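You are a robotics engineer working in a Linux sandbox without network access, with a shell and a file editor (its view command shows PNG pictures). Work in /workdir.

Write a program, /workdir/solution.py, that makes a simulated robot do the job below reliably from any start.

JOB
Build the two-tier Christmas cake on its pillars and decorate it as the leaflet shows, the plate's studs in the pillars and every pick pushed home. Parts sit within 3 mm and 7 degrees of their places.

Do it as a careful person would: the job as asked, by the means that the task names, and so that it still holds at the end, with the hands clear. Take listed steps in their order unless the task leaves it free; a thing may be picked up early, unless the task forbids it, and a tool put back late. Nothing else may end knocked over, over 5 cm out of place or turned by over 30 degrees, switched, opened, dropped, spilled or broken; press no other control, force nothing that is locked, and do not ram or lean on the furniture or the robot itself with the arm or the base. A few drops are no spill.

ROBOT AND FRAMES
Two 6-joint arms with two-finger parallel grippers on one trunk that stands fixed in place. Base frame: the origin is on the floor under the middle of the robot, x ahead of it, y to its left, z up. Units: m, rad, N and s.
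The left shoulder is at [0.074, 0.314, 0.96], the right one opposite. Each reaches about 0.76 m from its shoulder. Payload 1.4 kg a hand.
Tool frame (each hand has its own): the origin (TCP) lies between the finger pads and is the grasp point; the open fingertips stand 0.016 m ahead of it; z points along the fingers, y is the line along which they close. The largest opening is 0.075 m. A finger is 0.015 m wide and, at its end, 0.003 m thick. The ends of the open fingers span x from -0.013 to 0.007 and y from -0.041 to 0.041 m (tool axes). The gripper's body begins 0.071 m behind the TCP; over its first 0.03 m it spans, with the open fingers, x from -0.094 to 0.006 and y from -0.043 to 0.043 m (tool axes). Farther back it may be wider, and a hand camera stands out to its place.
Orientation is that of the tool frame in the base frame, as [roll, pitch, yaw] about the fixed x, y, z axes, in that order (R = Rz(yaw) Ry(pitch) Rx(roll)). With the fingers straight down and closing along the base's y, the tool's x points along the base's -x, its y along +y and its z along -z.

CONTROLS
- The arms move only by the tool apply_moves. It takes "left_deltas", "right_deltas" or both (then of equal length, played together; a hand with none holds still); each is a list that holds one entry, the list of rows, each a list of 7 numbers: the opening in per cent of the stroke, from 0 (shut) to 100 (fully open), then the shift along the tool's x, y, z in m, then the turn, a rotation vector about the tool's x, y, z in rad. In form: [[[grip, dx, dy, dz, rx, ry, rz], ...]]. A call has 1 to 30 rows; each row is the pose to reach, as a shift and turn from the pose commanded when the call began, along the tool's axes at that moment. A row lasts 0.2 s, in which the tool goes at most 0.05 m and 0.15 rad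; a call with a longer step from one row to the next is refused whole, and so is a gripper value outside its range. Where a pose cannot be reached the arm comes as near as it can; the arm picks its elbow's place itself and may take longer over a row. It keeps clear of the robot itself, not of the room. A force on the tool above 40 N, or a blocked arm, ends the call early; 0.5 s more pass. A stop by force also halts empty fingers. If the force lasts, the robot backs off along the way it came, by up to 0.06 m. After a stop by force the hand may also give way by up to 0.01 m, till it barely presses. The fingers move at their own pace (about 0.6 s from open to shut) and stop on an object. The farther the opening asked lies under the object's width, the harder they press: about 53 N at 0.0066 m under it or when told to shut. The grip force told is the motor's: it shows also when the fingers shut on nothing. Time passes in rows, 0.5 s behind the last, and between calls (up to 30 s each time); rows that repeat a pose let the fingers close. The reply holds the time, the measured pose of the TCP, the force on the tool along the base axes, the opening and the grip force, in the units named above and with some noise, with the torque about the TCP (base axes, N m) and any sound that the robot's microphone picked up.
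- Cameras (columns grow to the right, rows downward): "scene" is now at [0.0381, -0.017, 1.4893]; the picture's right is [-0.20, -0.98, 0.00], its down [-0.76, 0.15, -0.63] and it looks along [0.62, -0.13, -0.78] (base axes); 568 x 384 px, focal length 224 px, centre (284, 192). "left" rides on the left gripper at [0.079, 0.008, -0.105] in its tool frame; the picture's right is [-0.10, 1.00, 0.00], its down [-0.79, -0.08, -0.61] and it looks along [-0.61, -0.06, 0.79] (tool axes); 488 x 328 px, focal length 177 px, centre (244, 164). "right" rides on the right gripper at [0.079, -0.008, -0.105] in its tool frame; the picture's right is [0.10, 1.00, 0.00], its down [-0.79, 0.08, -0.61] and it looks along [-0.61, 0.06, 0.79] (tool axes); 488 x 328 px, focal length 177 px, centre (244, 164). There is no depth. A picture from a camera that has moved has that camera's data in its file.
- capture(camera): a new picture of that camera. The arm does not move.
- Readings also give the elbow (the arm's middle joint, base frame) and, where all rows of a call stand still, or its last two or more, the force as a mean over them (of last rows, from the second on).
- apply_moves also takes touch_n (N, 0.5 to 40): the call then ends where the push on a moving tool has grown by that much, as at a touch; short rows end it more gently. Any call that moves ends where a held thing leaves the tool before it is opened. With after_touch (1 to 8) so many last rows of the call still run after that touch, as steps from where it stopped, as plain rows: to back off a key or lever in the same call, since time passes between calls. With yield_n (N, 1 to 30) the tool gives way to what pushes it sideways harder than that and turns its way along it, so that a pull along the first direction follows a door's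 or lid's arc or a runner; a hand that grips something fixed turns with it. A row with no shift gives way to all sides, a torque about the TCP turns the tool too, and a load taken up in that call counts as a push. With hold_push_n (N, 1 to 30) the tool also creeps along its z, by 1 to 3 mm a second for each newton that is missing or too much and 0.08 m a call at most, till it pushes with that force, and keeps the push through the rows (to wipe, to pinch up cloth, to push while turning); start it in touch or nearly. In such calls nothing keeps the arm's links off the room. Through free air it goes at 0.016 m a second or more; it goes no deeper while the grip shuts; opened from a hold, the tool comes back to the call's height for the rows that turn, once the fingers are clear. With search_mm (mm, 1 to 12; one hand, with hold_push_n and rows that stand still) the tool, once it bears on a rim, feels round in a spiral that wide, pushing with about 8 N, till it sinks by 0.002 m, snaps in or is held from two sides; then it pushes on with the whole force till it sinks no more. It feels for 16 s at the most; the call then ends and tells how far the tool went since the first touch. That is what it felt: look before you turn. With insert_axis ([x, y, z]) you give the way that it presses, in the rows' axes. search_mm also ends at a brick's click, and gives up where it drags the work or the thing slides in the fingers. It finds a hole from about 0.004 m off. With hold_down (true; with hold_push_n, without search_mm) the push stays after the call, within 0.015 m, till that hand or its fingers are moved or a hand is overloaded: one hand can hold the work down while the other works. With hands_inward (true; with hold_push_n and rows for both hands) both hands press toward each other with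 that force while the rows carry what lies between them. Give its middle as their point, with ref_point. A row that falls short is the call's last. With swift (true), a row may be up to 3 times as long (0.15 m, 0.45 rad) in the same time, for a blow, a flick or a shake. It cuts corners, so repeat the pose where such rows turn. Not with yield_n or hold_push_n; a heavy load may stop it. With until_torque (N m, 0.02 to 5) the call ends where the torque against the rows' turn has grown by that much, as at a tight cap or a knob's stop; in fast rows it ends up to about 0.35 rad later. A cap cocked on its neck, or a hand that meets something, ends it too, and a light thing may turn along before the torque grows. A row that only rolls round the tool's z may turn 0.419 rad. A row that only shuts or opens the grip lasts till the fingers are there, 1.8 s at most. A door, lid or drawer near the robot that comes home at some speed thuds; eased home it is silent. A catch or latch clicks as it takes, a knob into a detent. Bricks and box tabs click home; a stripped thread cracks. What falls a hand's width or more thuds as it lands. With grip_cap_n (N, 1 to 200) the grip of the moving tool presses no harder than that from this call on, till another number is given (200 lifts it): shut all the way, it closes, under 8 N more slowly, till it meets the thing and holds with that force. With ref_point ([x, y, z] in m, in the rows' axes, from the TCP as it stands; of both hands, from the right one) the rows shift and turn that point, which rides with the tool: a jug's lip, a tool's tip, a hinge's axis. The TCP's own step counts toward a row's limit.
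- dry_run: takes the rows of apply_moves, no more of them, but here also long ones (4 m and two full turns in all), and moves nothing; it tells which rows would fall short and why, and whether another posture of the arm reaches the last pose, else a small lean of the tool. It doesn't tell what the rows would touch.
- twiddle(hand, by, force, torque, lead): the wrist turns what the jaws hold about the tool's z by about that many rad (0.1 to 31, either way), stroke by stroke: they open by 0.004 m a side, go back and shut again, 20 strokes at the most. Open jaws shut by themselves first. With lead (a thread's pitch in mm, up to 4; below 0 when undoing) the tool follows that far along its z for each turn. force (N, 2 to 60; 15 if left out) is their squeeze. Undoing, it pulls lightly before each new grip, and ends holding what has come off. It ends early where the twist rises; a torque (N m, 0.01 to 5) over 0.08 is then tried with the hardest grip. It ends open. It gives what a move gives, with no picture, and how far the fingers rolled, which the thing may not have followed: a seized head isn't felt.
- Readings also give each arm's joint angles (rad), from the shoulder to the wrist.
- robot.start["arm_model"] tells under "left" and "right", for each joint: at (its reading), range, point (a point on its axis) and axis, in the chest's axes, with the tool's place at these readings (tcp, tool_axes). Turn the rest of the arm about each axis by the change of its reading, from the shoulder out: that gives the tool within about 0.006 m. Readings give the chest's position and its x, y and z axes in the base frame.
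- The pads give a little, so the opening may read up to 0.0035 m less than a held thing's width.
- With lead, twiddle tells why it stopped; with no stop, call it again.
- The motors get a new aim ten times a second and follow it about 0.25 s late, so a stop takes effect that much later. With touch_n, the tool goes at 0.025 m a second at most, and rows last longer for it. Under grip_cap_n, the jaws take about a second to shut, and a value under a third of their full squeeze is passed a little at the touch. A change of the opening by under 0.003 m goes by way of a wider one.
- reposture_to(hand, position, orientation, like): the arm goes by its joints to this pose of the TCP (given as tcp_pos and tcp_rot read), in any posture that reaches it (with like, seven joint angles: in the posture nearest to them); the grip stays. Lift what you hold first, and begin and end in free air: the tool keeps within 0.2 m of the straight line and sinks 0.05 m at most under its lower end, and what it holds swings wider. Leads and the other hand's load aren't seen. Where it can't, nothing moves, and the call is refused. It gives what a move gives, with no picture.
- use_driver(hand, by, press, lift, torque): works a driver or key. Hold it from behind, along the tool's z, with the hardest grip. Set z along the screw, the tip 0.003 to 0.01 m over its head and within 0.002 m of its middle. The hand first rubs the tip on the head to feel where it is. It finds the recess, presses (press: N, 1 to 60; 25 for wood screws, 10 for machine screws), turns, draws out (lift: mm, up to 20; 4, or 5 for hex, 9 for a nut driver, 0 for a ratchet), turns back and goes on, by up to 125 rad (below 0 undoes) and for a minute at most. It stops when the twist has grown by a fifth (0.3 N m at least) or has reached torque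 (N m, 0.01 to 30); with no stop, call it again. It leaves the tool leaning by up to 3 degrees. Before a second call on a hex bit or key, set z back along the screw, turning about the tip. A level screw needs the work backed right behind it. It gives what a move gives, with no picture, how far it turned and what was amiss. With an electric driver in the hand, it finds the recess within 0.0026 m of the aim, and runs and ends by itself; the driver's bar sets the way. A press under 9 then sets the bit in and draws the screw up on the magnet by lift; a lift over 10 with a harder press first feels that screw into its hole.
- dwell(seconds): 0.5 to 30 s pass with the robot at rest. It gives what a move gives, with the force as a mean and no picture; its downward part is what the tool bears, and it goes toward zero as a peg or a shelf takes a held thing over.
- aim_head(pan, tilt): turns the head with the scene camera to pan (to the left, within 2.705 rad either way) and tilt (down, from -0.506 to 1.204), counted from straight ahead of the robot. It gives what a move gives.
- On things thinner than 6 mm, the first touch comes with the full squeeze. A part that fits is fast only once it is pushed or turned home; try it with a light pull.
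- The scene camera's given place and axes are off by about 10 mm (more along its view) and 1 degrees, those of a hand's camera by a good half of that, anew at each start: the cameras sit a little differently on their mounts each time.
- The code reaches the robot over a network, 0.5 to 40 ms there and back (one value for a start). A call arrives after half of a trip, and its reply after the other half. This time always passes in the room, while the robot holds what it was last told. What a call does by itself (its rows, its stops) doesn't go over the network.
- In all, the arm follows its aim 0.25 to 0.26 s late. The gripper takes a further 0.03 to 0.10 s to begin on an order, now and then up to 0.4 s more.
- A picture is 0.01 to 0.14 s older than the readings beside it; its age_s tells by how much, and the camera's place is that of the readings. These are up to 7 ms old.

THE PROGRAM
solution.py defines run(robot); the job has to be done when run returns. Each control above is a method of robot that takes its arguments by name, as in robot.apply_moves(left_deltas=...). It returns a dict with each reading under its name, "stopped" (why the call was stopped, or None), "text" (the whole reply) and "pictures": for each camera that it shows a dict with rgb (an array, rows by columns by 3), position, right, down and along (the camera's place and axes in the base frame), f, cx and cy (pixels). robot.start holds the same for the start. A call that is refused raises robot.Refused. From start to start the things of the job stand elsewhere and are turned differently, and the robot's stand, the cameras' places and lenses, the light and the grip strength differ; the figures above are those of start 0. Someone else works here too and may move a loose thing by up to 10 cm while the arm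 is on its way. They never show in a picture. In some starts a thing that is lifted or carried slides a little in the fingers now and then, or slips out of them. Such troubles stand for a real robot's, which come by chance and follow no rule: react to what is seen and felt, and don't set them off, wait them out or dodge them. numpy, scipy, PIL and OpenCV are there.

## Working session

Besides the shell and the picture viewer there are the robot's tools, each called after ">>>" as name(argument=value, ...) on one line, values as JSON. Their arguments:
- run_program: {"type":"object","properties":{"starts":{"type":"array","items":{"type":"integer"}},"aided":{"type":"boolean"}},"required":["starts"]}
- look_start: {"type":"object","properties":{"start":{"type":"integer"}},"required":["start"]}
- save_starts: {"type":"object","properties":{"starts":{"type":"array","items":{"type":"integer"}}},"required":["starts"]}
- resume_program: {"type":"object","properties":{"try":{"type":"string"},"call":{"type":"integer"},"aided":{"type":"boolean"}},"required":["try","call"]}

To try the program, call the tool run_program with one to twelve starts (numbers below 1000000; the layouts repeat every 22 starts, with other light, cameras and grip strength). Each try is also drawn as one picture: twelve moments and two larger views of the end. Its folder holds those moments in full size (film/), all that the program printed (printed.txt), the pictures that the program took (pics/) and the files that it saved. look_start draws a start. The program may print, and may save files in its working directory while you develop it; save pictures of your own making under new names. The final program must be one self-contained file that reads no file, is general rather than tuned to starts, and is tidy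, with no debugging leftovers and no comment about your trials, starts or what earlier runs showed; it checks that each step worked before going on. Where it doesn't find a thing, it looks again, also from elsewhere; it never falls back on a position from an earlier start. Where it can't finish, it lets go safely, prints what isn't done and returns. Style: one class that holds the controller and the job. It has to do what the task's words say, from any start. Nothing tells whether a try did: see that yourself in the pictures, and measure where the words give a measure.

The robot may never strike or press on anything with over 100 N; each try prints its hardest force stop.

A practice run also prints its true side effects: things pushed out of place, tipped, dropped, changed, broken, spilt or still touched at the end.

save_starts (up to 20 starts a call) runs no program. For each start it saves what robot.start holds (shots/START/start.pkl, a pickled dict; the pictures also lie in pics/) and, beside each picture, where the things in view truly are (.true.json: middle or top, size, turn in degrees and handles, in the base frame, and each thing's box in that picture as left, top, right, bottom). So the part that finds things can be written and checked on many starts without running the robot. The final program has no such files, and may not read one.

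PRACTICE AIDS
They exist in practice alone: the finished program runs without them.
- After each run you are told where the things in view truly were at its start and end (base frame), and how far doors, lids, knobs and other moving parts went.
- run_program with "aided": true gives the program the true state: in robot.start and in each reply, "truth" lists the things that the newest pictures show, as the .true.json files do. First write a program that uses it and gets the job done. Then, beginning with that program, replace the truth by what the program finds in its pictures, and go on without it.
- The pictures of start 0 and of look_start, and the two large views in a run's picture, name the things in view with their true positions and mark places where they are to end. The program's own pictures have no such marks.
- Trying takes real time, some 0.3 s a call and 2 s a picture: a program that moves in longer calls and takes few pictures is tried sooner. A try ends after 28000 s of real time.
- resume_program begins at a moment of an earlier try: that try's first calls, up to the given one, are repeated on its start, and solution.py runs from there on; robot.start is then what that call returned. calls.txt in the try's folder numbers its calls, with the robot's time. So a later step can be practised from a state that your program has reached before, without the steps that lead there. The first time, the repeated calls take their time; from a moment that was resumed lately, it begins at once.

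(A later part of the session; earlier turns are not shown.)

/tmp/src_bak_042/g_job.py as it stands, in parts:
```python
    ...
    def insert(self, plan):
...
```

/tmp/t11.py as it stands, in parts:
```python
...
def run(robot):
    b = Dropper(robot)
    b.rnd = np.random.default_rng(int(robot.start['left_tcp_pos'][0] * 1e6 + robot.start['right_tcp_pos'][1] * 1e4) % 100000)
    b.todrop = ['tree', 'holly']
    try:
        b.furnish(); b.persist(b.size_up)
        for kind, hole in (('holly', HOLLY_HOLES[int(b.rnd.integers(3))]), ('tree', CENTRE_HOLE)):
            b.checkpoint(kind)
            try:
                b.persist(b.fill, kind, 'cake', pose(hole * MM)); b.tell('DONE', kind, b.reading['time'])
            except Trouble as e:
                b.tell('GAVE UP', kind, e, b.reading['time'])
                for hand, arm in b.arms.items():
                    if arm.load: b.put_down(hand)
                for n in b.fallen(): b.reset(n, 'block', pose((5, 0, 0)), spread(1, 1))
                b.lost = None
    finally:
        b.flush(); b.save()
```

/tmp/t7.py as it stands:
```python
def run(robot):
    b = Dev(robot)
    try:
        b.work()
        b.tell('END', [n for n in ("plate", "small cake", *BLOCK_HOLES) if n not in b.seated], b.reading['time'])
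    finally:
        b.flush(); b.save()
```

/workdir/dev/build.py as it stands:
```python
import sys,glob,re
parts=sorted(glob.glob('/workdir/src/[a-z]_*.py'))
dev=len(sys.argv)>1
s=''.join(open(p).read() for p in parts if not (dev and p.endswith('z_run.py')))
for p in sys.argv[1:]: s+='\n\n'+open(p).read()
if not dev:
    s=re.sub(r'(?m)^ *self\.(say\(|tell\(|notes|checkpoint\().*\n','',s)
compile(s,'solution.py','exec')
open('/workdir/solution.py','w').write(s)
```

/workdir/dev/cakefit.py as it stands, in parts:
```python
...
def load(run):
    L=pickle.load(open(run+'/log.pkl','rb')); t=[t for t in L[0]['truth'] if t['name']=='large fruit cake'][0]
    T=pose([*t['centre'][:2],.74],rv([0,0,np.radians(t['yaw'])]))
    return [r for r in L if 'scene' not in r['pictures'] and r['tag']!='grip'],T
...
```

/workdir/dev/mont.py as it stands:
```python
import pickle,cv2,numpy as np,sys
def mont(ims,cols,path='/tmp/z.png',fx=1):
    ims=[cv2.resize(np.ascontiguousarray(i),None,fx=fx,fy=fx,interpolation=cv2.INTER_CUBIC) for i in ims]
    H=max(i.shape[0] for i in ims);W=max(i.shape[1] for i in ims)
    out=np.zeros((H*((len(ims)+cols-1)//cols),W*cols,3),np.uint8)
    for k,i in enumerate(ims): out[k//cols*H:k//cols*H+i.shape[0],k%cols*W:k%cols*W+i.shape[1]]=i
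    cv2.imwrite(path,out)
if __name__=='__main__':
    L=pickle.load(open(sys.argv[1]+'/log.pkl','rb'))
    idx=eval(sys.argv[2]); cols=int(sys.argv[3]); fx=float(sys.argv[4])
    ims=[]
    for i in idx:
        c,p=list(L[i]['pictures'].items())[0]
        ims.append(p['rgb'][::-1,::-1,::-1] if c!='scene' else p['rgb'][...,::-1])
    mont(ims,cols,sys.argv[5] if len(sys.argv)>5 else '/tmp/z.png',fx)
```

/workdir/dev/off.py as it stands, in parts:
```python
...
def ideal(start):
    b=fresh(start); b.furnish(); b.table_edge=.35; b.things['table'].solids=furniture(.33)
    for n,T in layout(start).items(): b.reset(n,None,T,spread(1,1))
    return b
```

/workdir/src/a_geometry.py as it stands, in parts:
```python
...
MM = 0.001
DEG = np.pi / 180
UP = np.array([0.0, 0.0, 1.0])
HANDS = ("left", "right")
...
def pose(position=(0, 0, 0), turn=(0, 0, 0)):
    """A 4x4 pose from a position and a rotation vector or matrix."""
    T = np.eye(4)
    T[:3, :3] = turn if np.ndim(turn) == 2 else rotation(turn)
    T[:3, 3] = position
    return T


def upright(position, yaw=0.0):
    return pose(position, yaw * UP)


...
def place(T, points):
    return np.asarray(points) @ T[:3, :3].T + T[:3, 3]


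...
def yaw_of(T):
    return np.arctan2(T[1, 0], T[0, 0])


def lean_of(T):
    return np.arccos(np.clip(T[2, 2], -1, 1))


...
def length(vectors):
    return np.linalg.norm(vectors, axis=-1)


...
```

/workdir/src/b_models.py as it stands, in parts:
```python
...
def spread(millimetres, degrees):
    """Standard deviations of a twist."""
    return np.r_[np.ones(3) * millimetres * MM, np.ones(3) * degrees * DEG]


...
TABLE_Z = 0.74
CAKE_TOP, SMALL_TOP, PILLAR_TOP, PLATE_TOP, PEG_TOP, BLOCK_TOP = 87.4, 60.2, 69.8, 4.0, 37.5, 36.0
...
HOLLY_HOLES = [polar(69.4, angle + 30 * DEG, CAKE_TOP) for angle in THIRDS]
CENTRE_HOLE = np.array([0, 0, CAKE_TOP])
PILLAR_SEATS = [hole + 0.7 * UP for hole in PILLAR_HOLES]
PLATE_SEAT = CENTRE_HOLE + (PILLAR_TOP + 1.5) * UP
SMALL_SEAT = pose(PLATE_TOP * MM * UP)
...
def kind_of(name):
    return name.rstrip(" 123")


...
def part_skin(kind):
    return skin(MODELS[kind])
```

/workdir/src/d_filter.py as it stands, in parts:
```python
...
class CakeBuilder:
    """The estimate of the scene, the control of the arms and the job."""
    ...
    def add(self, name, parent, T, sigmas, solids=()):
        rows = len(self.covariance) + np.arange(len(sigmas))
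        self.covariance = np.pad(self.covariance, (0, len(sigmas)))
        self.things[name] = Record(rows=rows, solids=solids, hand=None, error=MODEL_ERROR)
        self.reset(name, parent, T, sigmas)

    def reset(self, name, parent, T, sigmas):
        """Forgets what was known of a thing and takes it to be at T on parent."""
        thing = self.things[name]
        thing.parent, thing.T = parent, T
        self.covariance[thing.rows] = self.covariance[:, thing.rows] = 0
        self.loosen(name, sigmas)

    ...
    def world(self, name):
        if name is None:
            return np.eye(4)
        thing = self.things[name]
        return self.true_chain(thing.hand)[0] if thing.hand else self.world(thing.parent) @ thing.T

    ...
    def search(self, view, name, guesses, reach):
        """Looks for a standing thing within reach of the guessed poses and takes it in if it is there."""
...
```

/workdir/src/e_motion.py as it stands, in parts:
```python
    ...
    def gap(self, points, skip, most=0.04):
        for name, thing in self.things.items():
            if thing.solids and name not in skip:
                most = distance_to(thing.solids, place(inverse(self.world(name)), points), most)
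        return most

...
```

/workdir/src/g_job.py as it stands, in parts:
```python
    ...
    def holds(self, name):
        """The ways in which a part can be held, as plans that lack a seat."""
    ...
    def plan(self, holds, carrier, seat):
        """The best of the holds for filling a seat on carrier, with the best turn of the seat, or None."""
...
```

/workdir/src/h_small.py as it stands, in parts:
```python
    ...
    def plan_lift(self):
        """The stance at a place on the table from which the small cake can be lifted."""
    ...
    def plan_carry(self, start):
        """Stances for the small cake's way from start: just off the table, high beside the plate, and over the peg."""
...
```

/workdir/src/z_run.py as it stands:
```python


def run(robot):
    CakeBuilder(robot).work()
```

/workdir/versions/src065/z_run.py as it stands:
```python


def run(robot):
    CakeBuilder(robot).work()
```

View /workdir/runs/065_start101/film.png

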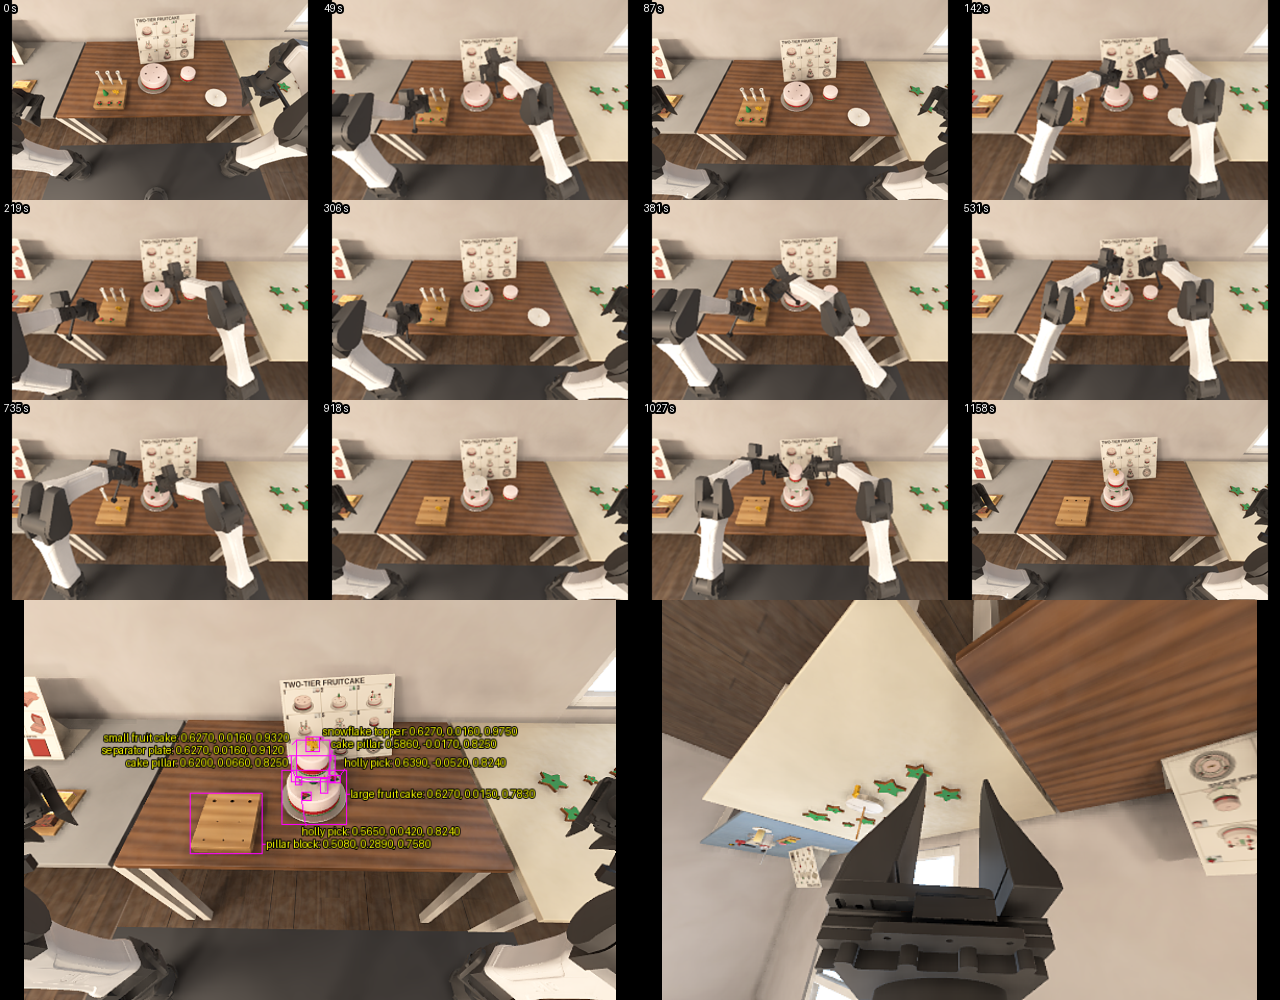

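```bash
cd /workdir; sed "s/b.todrop = \['tree', 'holly'\]/b.todrop = ['holly']/; s/(('holly', HOLLY_HOLES\[int(b.rnd.integers(3))\]), ('tree', CENTRE_HOLE))/(('holly', HOLLY_HOLES[int(b.rnd.integers(3))]),)/" /tmp/t11.py > /tmp/t12.py; diff /tmp/t11.py /tmp/t12.py; python3 dev/build.py dev/harness.py /tmp/t12.py
```

```text
19c19
<     b.todrop = ['tree', 'holly']
---
>     b.todrop = ['holly']
22c22
<         for kind, hole in (('holly', HOLLY_HOLES[int(b.rnd.integers(3))]), ('tree', CENTRE_HOLE)):
---
>         for kind, hole in (('holly', HOLLY_HOLES[int(b.rnd.integers(3))]),):
```

>>> run_program(starts=[0,1,2,3,5,6,9,10], aided=true)

```text
start 0: the program ran to its end; ended at 292 s after 179 calls; force stops 0; side effects: none; picture: runs/066_start0/film.png
truly, at the start (base frame, m): large fruit cake middle [0.57, 0.027, 0.783], turned -101.0 degrees; cake pillar middle [0.521, 0.359, 0.817], turned -79.0 degrees; holly pick middle [0.377, 0.327, 0.773], turned -79.0 degrees; cake pillar middle [0.532, 0.3, 0.817], turned -79.0 degrees; holly pick middle [0.387, 0.27, 0.773], turned -39.0 degrees; cake pillar middle [0.543, 0.241, 0.817], turned -79.0 degrees; holly pick middle [0.396, 0.212, 0.773], turned 1.0 degrees; sugar fir tree middle [0.446, 0.315, 0.792], turned -79.0 degrees; separator plate middle [0.474, -0.34, 0.763], turned -71.0 degrees; small fruit cake middle [0.585, -0.183, 0.77], turned -85.0 degrees; snowflake topper middle [0.459, 0.246, 0.789], turned -79.0 degrees; pillar block middle [0.463, 0.288, 0.758], turned -79.0 degrees
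truly, at the end (base frame, m): large fruit cake middle [0.57, 0.027, 0.783], turned -100.0 degrees; cake pillar middle [0.521, 0.359, 0.817], turned -79.0 degrees; cake pillar middle [0.532, 0.3, 0.817], turned -79.0 degrees; holly pick middle [0.387, 0.27, 0.773], turned -39.0 degrees; cake pillar middle [0.543, 0.241, 0.817], turned -79.0 degrees; holly pick middle [0.591, -0.036, 0.824], turned 51.0 degrees; separator plate middle [0.474, -0.34, 0.763], turned -71.0 degrees; small fruit cake middle [0.585, -0.183, 0.77], turned -85.0 degrees; snowflake topper middle [0.459, 0.246, 0.789], turned -79.0 degrees; two-tier fruitcake leaflet middle [0.858, 0.086, 0.873], turned -84.0 degrees; pillar block middle [0.463, 0.288, 0.758], turned -79.0 degrees
Setback: dropped.
Setback: the holly 3 cannot be passed on as it was held.

start 1: the program ran to its end; ended at 247 s after 146 calls; force stops 0; side effects: none; picture: runs/066_start1/film.png
truly, at the start (base frame, m): large fruit cake middle [0.556, -0.041, 0.783], turned -65.0 degrees; cake pillar middle [0.571, 0.332, 0.817], turned -77.0 degrees; holly pick middle [0.429, 0.293, 0.773], turned -77.0 degrees; cake pillar middle [0.585, 0.273, 0.817], turned -77.0 degrees; holly pick middle [0.442, 0.236, 0.773], turned -37.0 degrees; cake pillar middle [0.598, 0.215, 0.817], turned -77.0 degrees; holly pick middle [0.454, 0.178, 0.773], turned 3.0 degrees; sugar fir tree middle [0.498, 0.284, 0.792], turned -77.0 degrees; separator plate middle [0.472, -0.405, 0.763], turned -70.0 degrees; small fruit cake middle [0.633, -0.276, 0.77], turned -95.0 degrees; snowflake topper middle [0.514, 0.216, 0.789], turned -77.0 degrees; pillar block middle [0.517, 0.257, 0.758], turned -77.0 degrees
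truly, at the end (base frame, m): large fruit cake middle [0.556, -0.041, 0.783], turned -65.0 degrees; cake pillar middle [0.571, 0.332, 0.817], turned -77.0 degrees; holly pick middle [0.429, 0.293, 0.773], turned -77.0 degrees; cake pillar middle [0.585, 0.273, 0.817], turned -77.0 degrees; holly pick middle [0.56, 0.03, 0.824], turned 68.0 degrees; cake pillar middle [0.599, 0.215, 0.817], turned -77.0 degrees; holly pick middle [0.454, 0.178, 0.773], turned 3.0 degrees; sugar fir tree middle [0.498, 0.284, 0.792], turned -77.0 degrees; separator plate middle [0.472, -0.405, 0.763], turned -70.0 degrees; small fruit cake middle [0.633, -0.276, 0.77], turned -95.0 degrees; snowflake topper middle [0.514, 0.215, 0.789], turned -77.0 degrees; pillar block middle [0.517, 0.257, 0.758], turned -77.0 degrees; two-tier fruitcake leaflet middle [0.892, -0.012, 0.873], turned -106.0 degrees
Setback: dropped.

start 2: the program ran to its end; ended at 295 s after 179 calls; force stops 0; side effects: none; picture: runs/066_start2/film.png
truly, at the start (base frame, m): large fruit cake middle [0.598, -0.034, 0.783], turned -73.0 degrees; cake pillar middle [0.634, 0.291, 0.817], turned -111.0 degrees; holly pick middle [0.495, 0.34, 0.773], turned -111.0 degrees; cake pillar middle [0.612, 0.235, 0.817], turned -111.0 degrees; holly pick middle [0.473, 0.286, 0.773], turned -71.0 degrees; cake pillar middle [0.59, 0.179, 0.817], turned -111.0 degrees; holly pick middle [0.45, 0.232, 0.773], turned -31.0 degrees; sugar fir tree middle [0.546, 0.293, 0.792], turned -111.0 degrees; separator plate middle [0.466, -0.339, 0.763], turned -94.0 degrees; small fruit cake middle [0.717, -0.264, 0.77], turned -73.0 degrees; snowflake topper middle [0.521, 0.228, 0.789], turned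 -111.0 degrees; pillar block middle [0.547, 0.261, 0.758], turned -111.0 degrees
truly, at the end (base frame, m): large fruit cake middle [0.656, -0.068, 0.783], turned -72.0 degrees; holly pick middle [0.495, 0.34, 0.773], turned -111.0 degrees; cake pillar middle [0.612, 0.235, 0.817], turned -111.0 degrees; holly pick middle [0.473, 0.286, 0.773], turned -71.0 degrees; cake pillar middle [0.59, 0.18, 0.817], turned -111.0 degrees; holly pick middle [0.588, -0.088, 0.824], turned 59.0 degrees; sugar fir tree middle [0.546, 0.293, 0.792], turned -111.0 degrees; separator plate middle [0.466, -0.339, 0.763], turned -94.0 degrees; small fruit cake middle [0.717, -0.264, 0.77], turned -73.0 degrees; snowflake topper middle [0.521, 0.228, 0.789], turned -111.0 degrees; pillar block middle [0.547, 0.261, 0.758], turned -111.0 degrees; two-tier fruitcake leaflet middle [0.919, 0.025, 0.873], turned -86.0 degrees
Setback: dropped.
Setback: the cake is not seen where it should be.

start 3: the program ran to its end; ended at 252 s after 149 calls; force stops 0; side effects: none; picture: runs/066_start3/film.png
truly, at the start (base frame, m): large fruit cake middle [0.551, -0.042, 0.783], turned -107.0 degrees; cake pillar middle [0.598, 0.283, 0.817], turned -109.0 degrees; holly pick middle [0.458, 0.327, 0.773], turned -109.0 degrees; cake pillar middle [0.578, 0.226, 0.817], turned -109.0 degrees; holly pick middle [0.438, 0.272, 0.773], turned -69.0 degrees; cake pillar middle [0.559, 0.17, 0.817], turned -109.0 degrees; holly pick middle [0.417, 0.217, 0.773], turned -29.0 degrees; sugar fir tree middle [0.511, 0.282, 0.792], turned -109.0 degrees; separator plate middle [0.488, -0.303, 0.763], turned -106.0 degrees; small fruit cake middle [0.671, -0.292,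 0.77], turned -128.0 degrees; snowflake topper middle [0.488, 0.215, 0.789], turned -109.0 degrees; pillar block middle [0.512, 0.249, 0.758], turned -109.0 degrees
truly, at the end (base frame, m): large fruit cake middle [0.551, -0.042, 0.783], turned -107.0 degrees; cake pillar middle [0.598, 0.283, 0.817], turned -109.0 degrees; cake pillar middle [0.578, 0.226, 0.817], turned -109.0 degrees; cake pillar middle [0.559, 0.17, 0.817], turned -109.0 degrees; holly pick middle [0.485, -0.025, 0.824], turned 172.0 degrees; sugar fir tree middle [0.511, 0.282, 0.792], turned -109.0 degrees; separator plate middle [0.488, -0.303, 0.763], turned -106.0 degrees; small fruit cake middle [0.671, -0.292, 0.77], turned -128.0 degrees; snowflake topper middle [0.488, 0.215, 0.789], turned -109.0 degrees; pillar block middle [0.512, 0.249, 0.758], turned -109.0 degrees; two-tier fruitcake leaflet middle [0.903, -0.135, 0.873], turned -89.0 degrees
Setback: dropped.

start 5: the program ran to its end; ended at 300 s after 111 calls; force stops 0; side effects: none; picture: runs/066_start5/film.png
truly, at the start (base frame, m): large fruit cake middle [0.564, -0.054, 0.783], turned -108.0 degrees; cake pillar middle [0.577, 0.324, 0.817], turned -85.0 degrees; holly pick middle [0.431, 0.306, 0.773], turned -85.0 degrees; cake pillar middle [0.582, 0.264, 0.817], turned -85.0 degrees; holly pick middle [0.435, 0.248, 0.773], turned -45.0 degrees; cake pillar middle [0.587, 0.204, 0.817], turned -85.0 degrees; holly pick middle [0.438, 0.189, 0.773], turned -5.0 degrees; sugar fir tree middle [0.498, 0.287, 0.792], turned -85.0 degrees; separator plate middle [0.463, -0.41, 0.763], turned -98.0 degrees; small fruit cake middle [0.627, -0.3, 0.77], turned -74.0 degrees; snowflake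 topper middle [0.504, 0.217, 0.789], turned -85.0 degrees; pillar block middle [0.512, 0.258, 0.758], turned -85.0 degrees
truly, at the end (base frame, m): large fruit cake middle [0.564, -0.054, 0.783], turned -108.0 degrees; holly pick middle [0.431, 0.306, 0.773], turned -85.0 degrees; cake pillar middle [0.582, 0.264, 0.817], turned -85.0 degrees; holly pick middle [0.435, 0.248, 0.773], turned -45.0 degrees; cake pillar middle [0.587, 0.204, 0.817], turned -85.0 degrees; holly pick middle [0.547, 0.156, 0.759], turned -81.0 degrees; sugar fir tree middle [0.498, 0.287, 0.792], turned -85.0 degrees; separator plate middle [0.463, -0.41, 0.763], turned -98.0 degrees; small fruit cake middle [0.627, -0.3, 0.77], turned -74.0 degrees; snowflake topper middle [0.504, 0.217, 0.789], turned -85.0 degrees; pillar block middle [0.512, 0.258, 0.758], turned -85.0 degrees; two-tier fruitcake leaflet middle [0.872, -0.15, 0.873], turned -76.0 degrees
Setback: dropped.
Setback: no hand can get at the holly 3.
Setback: no hand can get at the holly 3.
Setback: no hand can get at the holly 3.
Setback: no hand can get at the holly 3.
Setback: no hand can get at the holly 3.
Setback: no hand can get at the holly 3.

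start 6: the program ran to its end; ended at 280 s after 170 calls; force stops 0; side effects: none; picture: runs/066_start6/film.png
truly, at the start (base frame, m): large fruit cake middle [0.617, -0.05, 0.783], turned -87.0 degrees; cake pillar middle [0.627, 0.241, 0.817], turned -99.0 degrees; holly pick middle [0.481, 0.259, 0.773], turned -99.0 degrees; cake pillar middle [0.617, 0.182, 0.817], turned -99.0 degrees; holly pick middle [0.471, 0.202, 0.773], turned -59.0 degrees; cake pillar middle [0.608, 0.123, 0.817], turned -99.0 degrees; holly pick middle [0.46, 0.144, 0.773], turned -19.0 degrees; sugar fir tree middle [0.541, 0.224, 0.792], turned -99.0 degrees; separator plate middle [0.483, -0.381, 0.763], turned -127.0 degrees; small fruit cake middle [0.66, -0.263, 0.77], turned -72.0 degrees; snowflake topper middle [0.53, 0.155, 0.789], turned -99.0 degrees
truly, at the end (base frame, m): large fruit cake middle [0.617, -0.05, 0.783], turned -87.0 degrees; cake pillar middle [0.627, 0.241, 0.817], turned -99.0 degrees; holly pick middle [0.481, 0.259, 0.773], turned -99.0 degrees; cake pillar middle [0.617, 0.182, 0.817], turned -99.0 degrees; holly pick middle [0.658, -0.109, 0.824], turned -127.0 degrees; cake pillar middle [0.608, 0.123, 0.817], turned -99.0 degrees; holly pick middle [0.46, 0.144, 0.773], turned -19.0 degrees; sugar fir tree middle [0.541, 0.224, 0.792], turned -99.0 degrees; separator plate middle [0.483, -0.381, 0.763], turned -127.0 degrees; small fruit cake middle [0.66, -0.263, 0.77], turned -72.0 degrees; snowflake topper middle [0.53, 0.155, 0.789], turned -97.0 degrees; pillar block middle [0.548, 0.193, 0.758], turned -99.0 degrees; two-tier fruitcake leaflet middle [0.9, -0.065, 0.873], turned -95.0 degrees
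Setback: dropped.

start 9: the program ran to its end; ended at 458 s after 190 calls; force stops 0; side effects: none; picture: runs/066_start9/film.png
truly, at the start (base frame, m): large fruit cake middle [0.575, -0.053, 0.783], turned -89.0 degrees; cake pillar middle [0.643, 0.268, 0.817], turned -102.0 degrees; holly pick middle [0.498, 0.294, 0.773], turned -102.0 degrees; cake pillar middle [0.63, 0.209, 0.817], turned -102.0 degrees; holly pick middle [0.485, 0.237, 0.773], turned -62.0 degrees; cake pillar middle [0.618, 0.15, 0.817], turned -102.0 degrees; holly pick middle [0.471, 0.18, 0.773], turned -22.0 degrees; sugar fir tree middle [0.556, 0.256, 0.792], turned -102.0 degrees; separator plate middle [0.531, -0.439, 0.763], turned -121.0 degrees; small fruit cake middle [0.664, -0.27, 0.77], turned -79.0 degrees; snowflake topper middle [0.542, 0.187, 0.789], turned -102.0 degrees
truly, at the end (base frame, m): large fruit cake middle [0.575, -0.053, 0.783], turned -89.0 degrees; cake pillar middle [0.643, 0.268, 0.817], turned -102.0 degrees; cake pillar middle [0.63, 0.209, 0.817], turned -102.0 degrees; holly pick middle [0.485, 0.237, 0.773], turned -62.0 degrees; cake pillar middle [0.618, 0.151, 0.817], turned -102.0 degrees; holly pick middle [0.471, 0.18, 0.773], turned -22.0 degrees; sugar fir tree middle [0.556, 0.256, 0.792], turned -102.0 degrees; small fruit cake middle [0.664, -0.27, 0.77], turned -79.0 degrees; snowflake topper middle [0.542, 0.187, 0.789], turned -102.0 degrees; pillar block middle [0.562, 0.224, 0.758], turned -102.0 degrees; two-tier fruitcake leaflet middle [0.865, -0.169, 0.873], turned -94.0 degrees
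Setback: dropped.
Setback: the holly 1 cannot be found.
Setback: no hand can get at the holly 1.
Setback: the holly 1 cannot be found.
Setback: the holly 1 cannot be found.
Setback: the holly 1 cannot be found.
Setback: the holly 1 cannot be found.

start 10: the program ran to its end; ended at 357 s after 126 calls; force stops 0; side effects: none; picture: runs/066_start10/film.png
truly, at the start (base frame, m): large fruit cake middle [0.577, 0.008, 0.783], turned -103.0 degrees; cake pillar middle [0.595, 0.316, 0.817], turned -100.0 degrees; holly pick middle [0.449, 0.336, 0.773], turned -100.0 degrees; cake pillar middle [0.584, 0.256, 0.817], turned -100.0 degrees; holly pick middle [0.438, 0.279, 0.773], turned -60.0 degrees; cake pillar middle [0.574, 0.197, 0.817], turned -100.0 degrees; holly pick middle [0.426, 0.221, 0.773], turned -20.0 degrees; sugar fir tree middle [0.509, 0.3, 0.792], turned -100.0 degrees; separator plate middle [0.477, -0.314, 0.763], turned -91.0 degrees; small fruit cake middle [0.64, -0.24, 0.77], turned -78.0 degrees; snowflake topper middle [0.497, 0.231, 0.789], turned -100.0 degrees; pillar block middle [0.515, 0.269, 0.758], turned -100.0 degrees
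truly, at the end (base frame, m): large fruit cake middle [0.577, 0.008, 0.783], turned -103.0 degrees; holly pick middle [0.563, 0.115, 0.77], turned -65.0 degrees; cake pillar middle [0.584, 0.256, 0.817], turned -100.0 degrees; cake pillar middle [0.574, 0.197, 0.817], turned -100.0 degrees; holly pick middle [0.426, 0.221, 0.773], turned -20.0 degrees; separator plate middle [0.477, -0.314, 0.763], turned -91.0 degrees; small fruit cake middle [0.64, -0.24, 0.77], turned -78.0 degrees; snowflake topper middle [0.497, 0.231, 0.789], turned -100.0 degrees; pillar block middle [0.515, 0.269, 0.758], turned -100.0 degrees; two-tier fruitcake leaflet middle [0.9, -0.106, 0.873], turned -102.0 degrees
Setback: dropped.
Setback: no hand can get at the holly 1.
Setback: no hand can get at the holly 1.
Setback: no hand can get at the holly 1.
Setback: no hand can get at the holly 1.
Setback: no hand can get at the holly 1.
Setback: no hand can get at the holly 1.
```

```bash
cd /workdir; cat > /tmp/m1.py <<'E'
import pickle,glob,numpy as np,os
from types import SimpleNamespace
names={'large fruit cake':'cake','separator plate':'plate','small fruit cake':'small','pillar block':'block'}
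seen=set()
for f in sorted(glob.glob('/workdir/runs/0[3-6]*_start*/states.pkl')):
    run=f.split('/')[-2]
    try: S=pickle.load(open(f,'rb'))
    except Exception as e: continue
    first={}
    for i,(st,c,pic,truth) in enumerate(S):
        for t in truth or []:
            n=names.get(t['name'])
            if not n: continue
            p=np.array(t['centre'])
            if n not in first: first[n]=p
            elif first[n] is not None and np.hypot(*(p-first[n])[:2])>0.02:
                key=(run.split('_')[1],n)
                if abs(p[2]-first[n][2])<0.002 and (n!='small' or i<60) and key not in seen:
                    seen.add(key); print(run,i,n,first[n][:2],p[:2],'%.0f'%(np.hypot(*(p-first[n])[:2])*1e3))
                first[n]=None
E
time python3 /tmp/m1.py; cat /tmp/f2.py; grep -h "==" runs/066_start2/log.txt | cut -c1-150 | head -20
```

```text
044_start1 4 small [ 0.633 -0.276] [ 0.432 -0.262] 201
044_start11 4 small [ 0.674 -0.285] [ 0.439 -0.263] 236
044_start12 4 small [ 0.603 -0.243] [ 0.458 -0.256] 146
044_start13 4 small [ 0.661 -0.222] [ 0.407 -0.233] 254
044_start13 5 plate [ 0.476 -0.385] [ 0.456 -0.467] 84
044_start14 4 small [ 0.476 -0.247] [ 0.428 -0.23 ] 51
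044_start15 4 small [ 0.693 -0.277] [ 0.436 -0.231] 261
044_start17 4 small [ 0.647 -0.292] [ 0.454 -0.233] 202
044_start18 4 small [ 0.65  -0.253] [ 0.472 -0.259] 178
044_start21 4 small [ 0.687 -0.287] [ 0.457 -0.257] 232
044_start4 4 small [ 0.679 -0.271] [ 0.425 -0.242] 256
044_start5 4 small [ 0.627 -0.3  ] [ 0.408 -0.234] 229
044_start9 4 small [ 0.664 -0.27 ] [ 0.451 -0.231] 217
045_start11 3 cake [ 0.543 -0.044] [0.59  0.014] 75
045_start14 4 plate [ 0.526 -0.436] [ 0.473 -0.474] 65
063_start6 3 cake [ 0.617 -0.05 ] [ 0.53  -0.088] 95
066_start2 22 cake [ 0.598 -0.034] [ 0.656 -0.068] 67
import sys; sys.path.insert(0,'/workdir/dev')
exec(open('/workdir/dev/off.py').read())
CakeBuilder.say=lambda s,*a: print(' ',*['%.0f'%x if isinstance(x,float) else x for x in a],end='')
K=np.array([1e3,1e3,1e3,57.3,57.3])
for st in eval(sys.argv[1]):
    b=ideal(st); t0=time.time(); print(st,(b.world('cake')[:2,3]*1e3).round(),end='')
    b.reset('plate','cake',pose(PLATE_SEAT*MM),spread(1,1))
    for n,h in zip(('tree','holly 1','holly 2','holly 3','pillar 1','pillar 2','pillar 3'),(CENTRE_HOLE,*HOLLY_HOLES,*PILLAR_SEATS)): b.reset(n,'cake',pose(h*MM),spread(1,1))
    try:
        s=b.plan_lift(); print(' ',(s*K).round().astype(int),end=''); low,high,end=b.plan_carry(s); print(' ',(high*K).round().astype(int),(end*K).round().astype(int)[3:],end='')
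    except Trouble as e: print(e,end='')
    print(' %.0fs'%(time.time()-t0))
#3 c9 == holly 3 left tilt 40 cost 1.32 36.0
#19 c49 == DROP holly 3 [468.0 152.2 826.4]
#19 c51 == TROUBLE dropped 97.1
#19 c52 == LOST holly 3 true [0.42, 0.108, 0.757] tilt 180 yaw -3.0 | est 0.4708 0.1534 0.8242 lean 1.2 yaw -46
#22 c62 == tried holly 3 True true [0.42, 0.108, 0.757] tilt 180 yaw -3.0 | est 0.4386 0.0940 0.7577 lean 177.2 yaw -5
#22 c62 == pick up left 170.0 cost 20.9 120.6
#35 c88 == hand over 25.0 cost -68.3 161.6
#51 c128 == holly 3 right tilt 26 cost 0.05 211.0
#55 c136 == TROUBLE the cake is not seen where it should be 235.9
#55 c141 == holly 3 right tilt 26 cost 1.26 252.2
#68 c179 == holly 3 [0.2 0.3 0.6 -0.0 0.5 0.4] true [0.588, -0.088, 0.824] tilt 0 yaw 59.0 | est 0.5980 -0.1091 0.8248 lean 0.5 yaw 56
#68 c179 == DONE holly 295.0
real	0m5.613s
user	0m1.388s
sys	0m3.425s
```

```bash
cd /workdir; nproc; cat > /tmp/f3.py <<'E'
import sys; sys.path.insert(0,'/workdir/dev')
import os; os.environ['OMP_NUM_THREADS']='1'; os.environ['OPENBLAS_NUM_THREADS']='1'
exec(open('/workdir/dev/off.py').read())
CakeBuilder.say=lambda s,*a: None
CakeBuilder.tell=lambda s,*a: None
def job(a):
    st,x,y=a
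    b=ideal(st); T=b.world('cake'); b.reset('cake',None,upright((x,y,TABLE_Z),yaw_of(T)),spread(1,1)); out='%2d %.2f %5.2f '%a
    if b.gap(place(b.world('cake'),part_skin('cake')),('cake','table',*HANDS))<0.004: return out+'overlap'
    def put(kind,carrier,seat):
        names=[n for n in b.things if kind_of(n)==kind and n not in b.seated]
        p=b.plan([w for n in names for w in b.holds(n)],carrier,seat)
        n=p.name if p else names[0]; b.seated[n]=seat; b.reset(n,carrier,p.seat if p else seat,spread(1,1))
        return ' %s%s%2.0f/%.1f'%(kind[0],p.hand[0].upper(),180-lean_of(p.grasp)/DEG,p.cost) if p else ' %s-------'%kind[0]
    for kind,holes in (("tree",[CENTRE_HOLE]),("holly",HOLLY_HOLES),("pillar",PILLAR_SEATS)):
        for hole in sorted(holes,key=lambda hole:-length(place(b.world("cake"),hole*MM)-b.arms["left"].points[0])): out+=put(kind,'cake',pose(hole*MM))
    out+=put('plate','cake',pose(PLATE_SEAT*MM))
    try:
        s=b.plan_lift(); out+=' lift'; b.plan_carry(s); out+=' carry'
    except Trouble as e: out+=' -----'
    b.reset('small cake','plate',SMALL_SEAT,spread(1,1))
    return out+put('snowflake','small cake',pose(SMALL_TOP*MM*UP))
from multiprocessing import Pool
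with Pool(int(sys.argv[2])) as p:
    for r in p.imap(job,eval(sys.argv[1])): print(r,flush=True)
E
time python3 /tmp/f3.py "[(2,x,y) for x in (0.48,0.52,0.64,0.67,0.70) for y in (-0.13,-0.06,0.0,0.05)]" 4
```

```text
2
 2 0.48 -0.13  tL40/0.7 hR50/1.5 hL35/1.3 hL35/1.4 pL55/1.0 pL55/1.0 pL40/0.7 pR20/0.4 ----- sL55/1.0
 2 0.48 -0.06  tL30/0.5 hL45/1.4 hL25/1.1 hL25/1.2 pL45/0.8 pL45/0.8 pL40/0.7 pR25/0.5 ----- sL45/0.8
 2 0.48  0.00  tL25/0.5 hL35/1.2 hL20/1.0 hL15/1.0 pL40/0.7 pL35/0.6 pL35/0.6 pR30/0.6 ----- sL40/0.8
 2 0.48  0.05  tL20/0.5 hL30/1.1 hL15/0.9 hL15/1.0 pL35/0.6 pL35/0.6 pL40/0.7 pR35/0.7 lift carry sL35/0.7
 2 0.52 -0.13  tL50/0.9 hR50/1.5 hL40/1.4 hL40/1.5 pL65/1.1 pL65/1.1 pL45/0.8 pR25/0.4 ----- sL60/1.1
 2 0.52 -0.06  tL40/0.7 hR50/1.5 hL30/1.2 hL30/1.3 pL55/1.0 pL50/0.9 pL35/0.6 pR30/0.5 ----- sL50/1.0
 2 0.52  0.00  tL30/0.5 hL45/1.4 hL25/1.1 hL20/1.1 pL45/0.8 pL45/0.8 pL40/0.7 pR35/0.6 lift carry sL45/0.8
 2 0.52  0.05 overlap
 2 0.64 -0.13 overlap
 2 0.64 -0.06  tL60/1.0 hR55/1.6 hL55/1.7 hL50/1.6 pL70/2.5 pL70/1.7 pL55/1.0 pR55/1.0 lift carry sL70/2.0
 2 0.64  0.00  tL55/1.0 hR60/1.7 hL50/1.6 hL40/1.5 pL70/1.4 pL65/1.1 pL50/0.9 pR60/1.2 lift carry sL65/1.3
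 2 0.64  0.05 overlap
 2 0.67 -0.13 overlap
 2 0.67 -0.06  tL65/1.4 hR65/1.7 hL65/1.8 hL55/1.7 p------- pR70/1.8 pL65/1.1 pR60/1.2 lift ----- s-------
 2 0.67  0.00  tL60/1.0 hR65/2.0 hL55/1.7 hL50/1.6 pL70/2.5 pL70/1.4 pL55/1.0 pR60/2.0 lift carry sL70/1.9
 2 0.67  0.05 overlap
 2 0.70 -0.13 overlap
 2 0.70 -0.06  tL70/2.3 hR65/2.4 hL65/2.5 hL65/1.8 p------- pR70/1.8 pL70/1.2 pR60/2.1 lift ----- s-------
 2 0.70  0.00  tL65/1.4 hR65/4.0 hL65/1.9 hR50/1.5 p------- pR70/1.8 pL65/1.1 p------- lift ----- s-------
 2 0.70  0.05  tL65/1.1 h------- hL60/1.7 hL50/1.5 p------- pL70/1.6 pL60/1.1 p------- lift ----- sL70/2.2
real	4m43.780s
user	9m9.185s
sys	0m0.911s
```

```bash
cd /workdir; python3 dev/build.py dev/harness.py /tmp/t7.py; cp /tmp/t7.py /tmp/t11.py /tmp/t12.py /tmp/f3.py /tmp/d4.py dev/; cat > dev/sum.py <<'E'
import sys,glob,re
for d in sorted(glob.glob(f'/workdir/runs/{sys.argv[1]}_start*'),key=lambda d:int(d.split('start')[1])):
    L=open(d+'/log.txt').read().splitlines(); print(d.split('/')[-1])
    for l in L:
        if re.search('TROUBLE|LOST|STOPPED|REACH|END|REFUSED|tried|pick up|hand over|thud',l): print('   ',l[:150])
E
```

```text
(no output)
```

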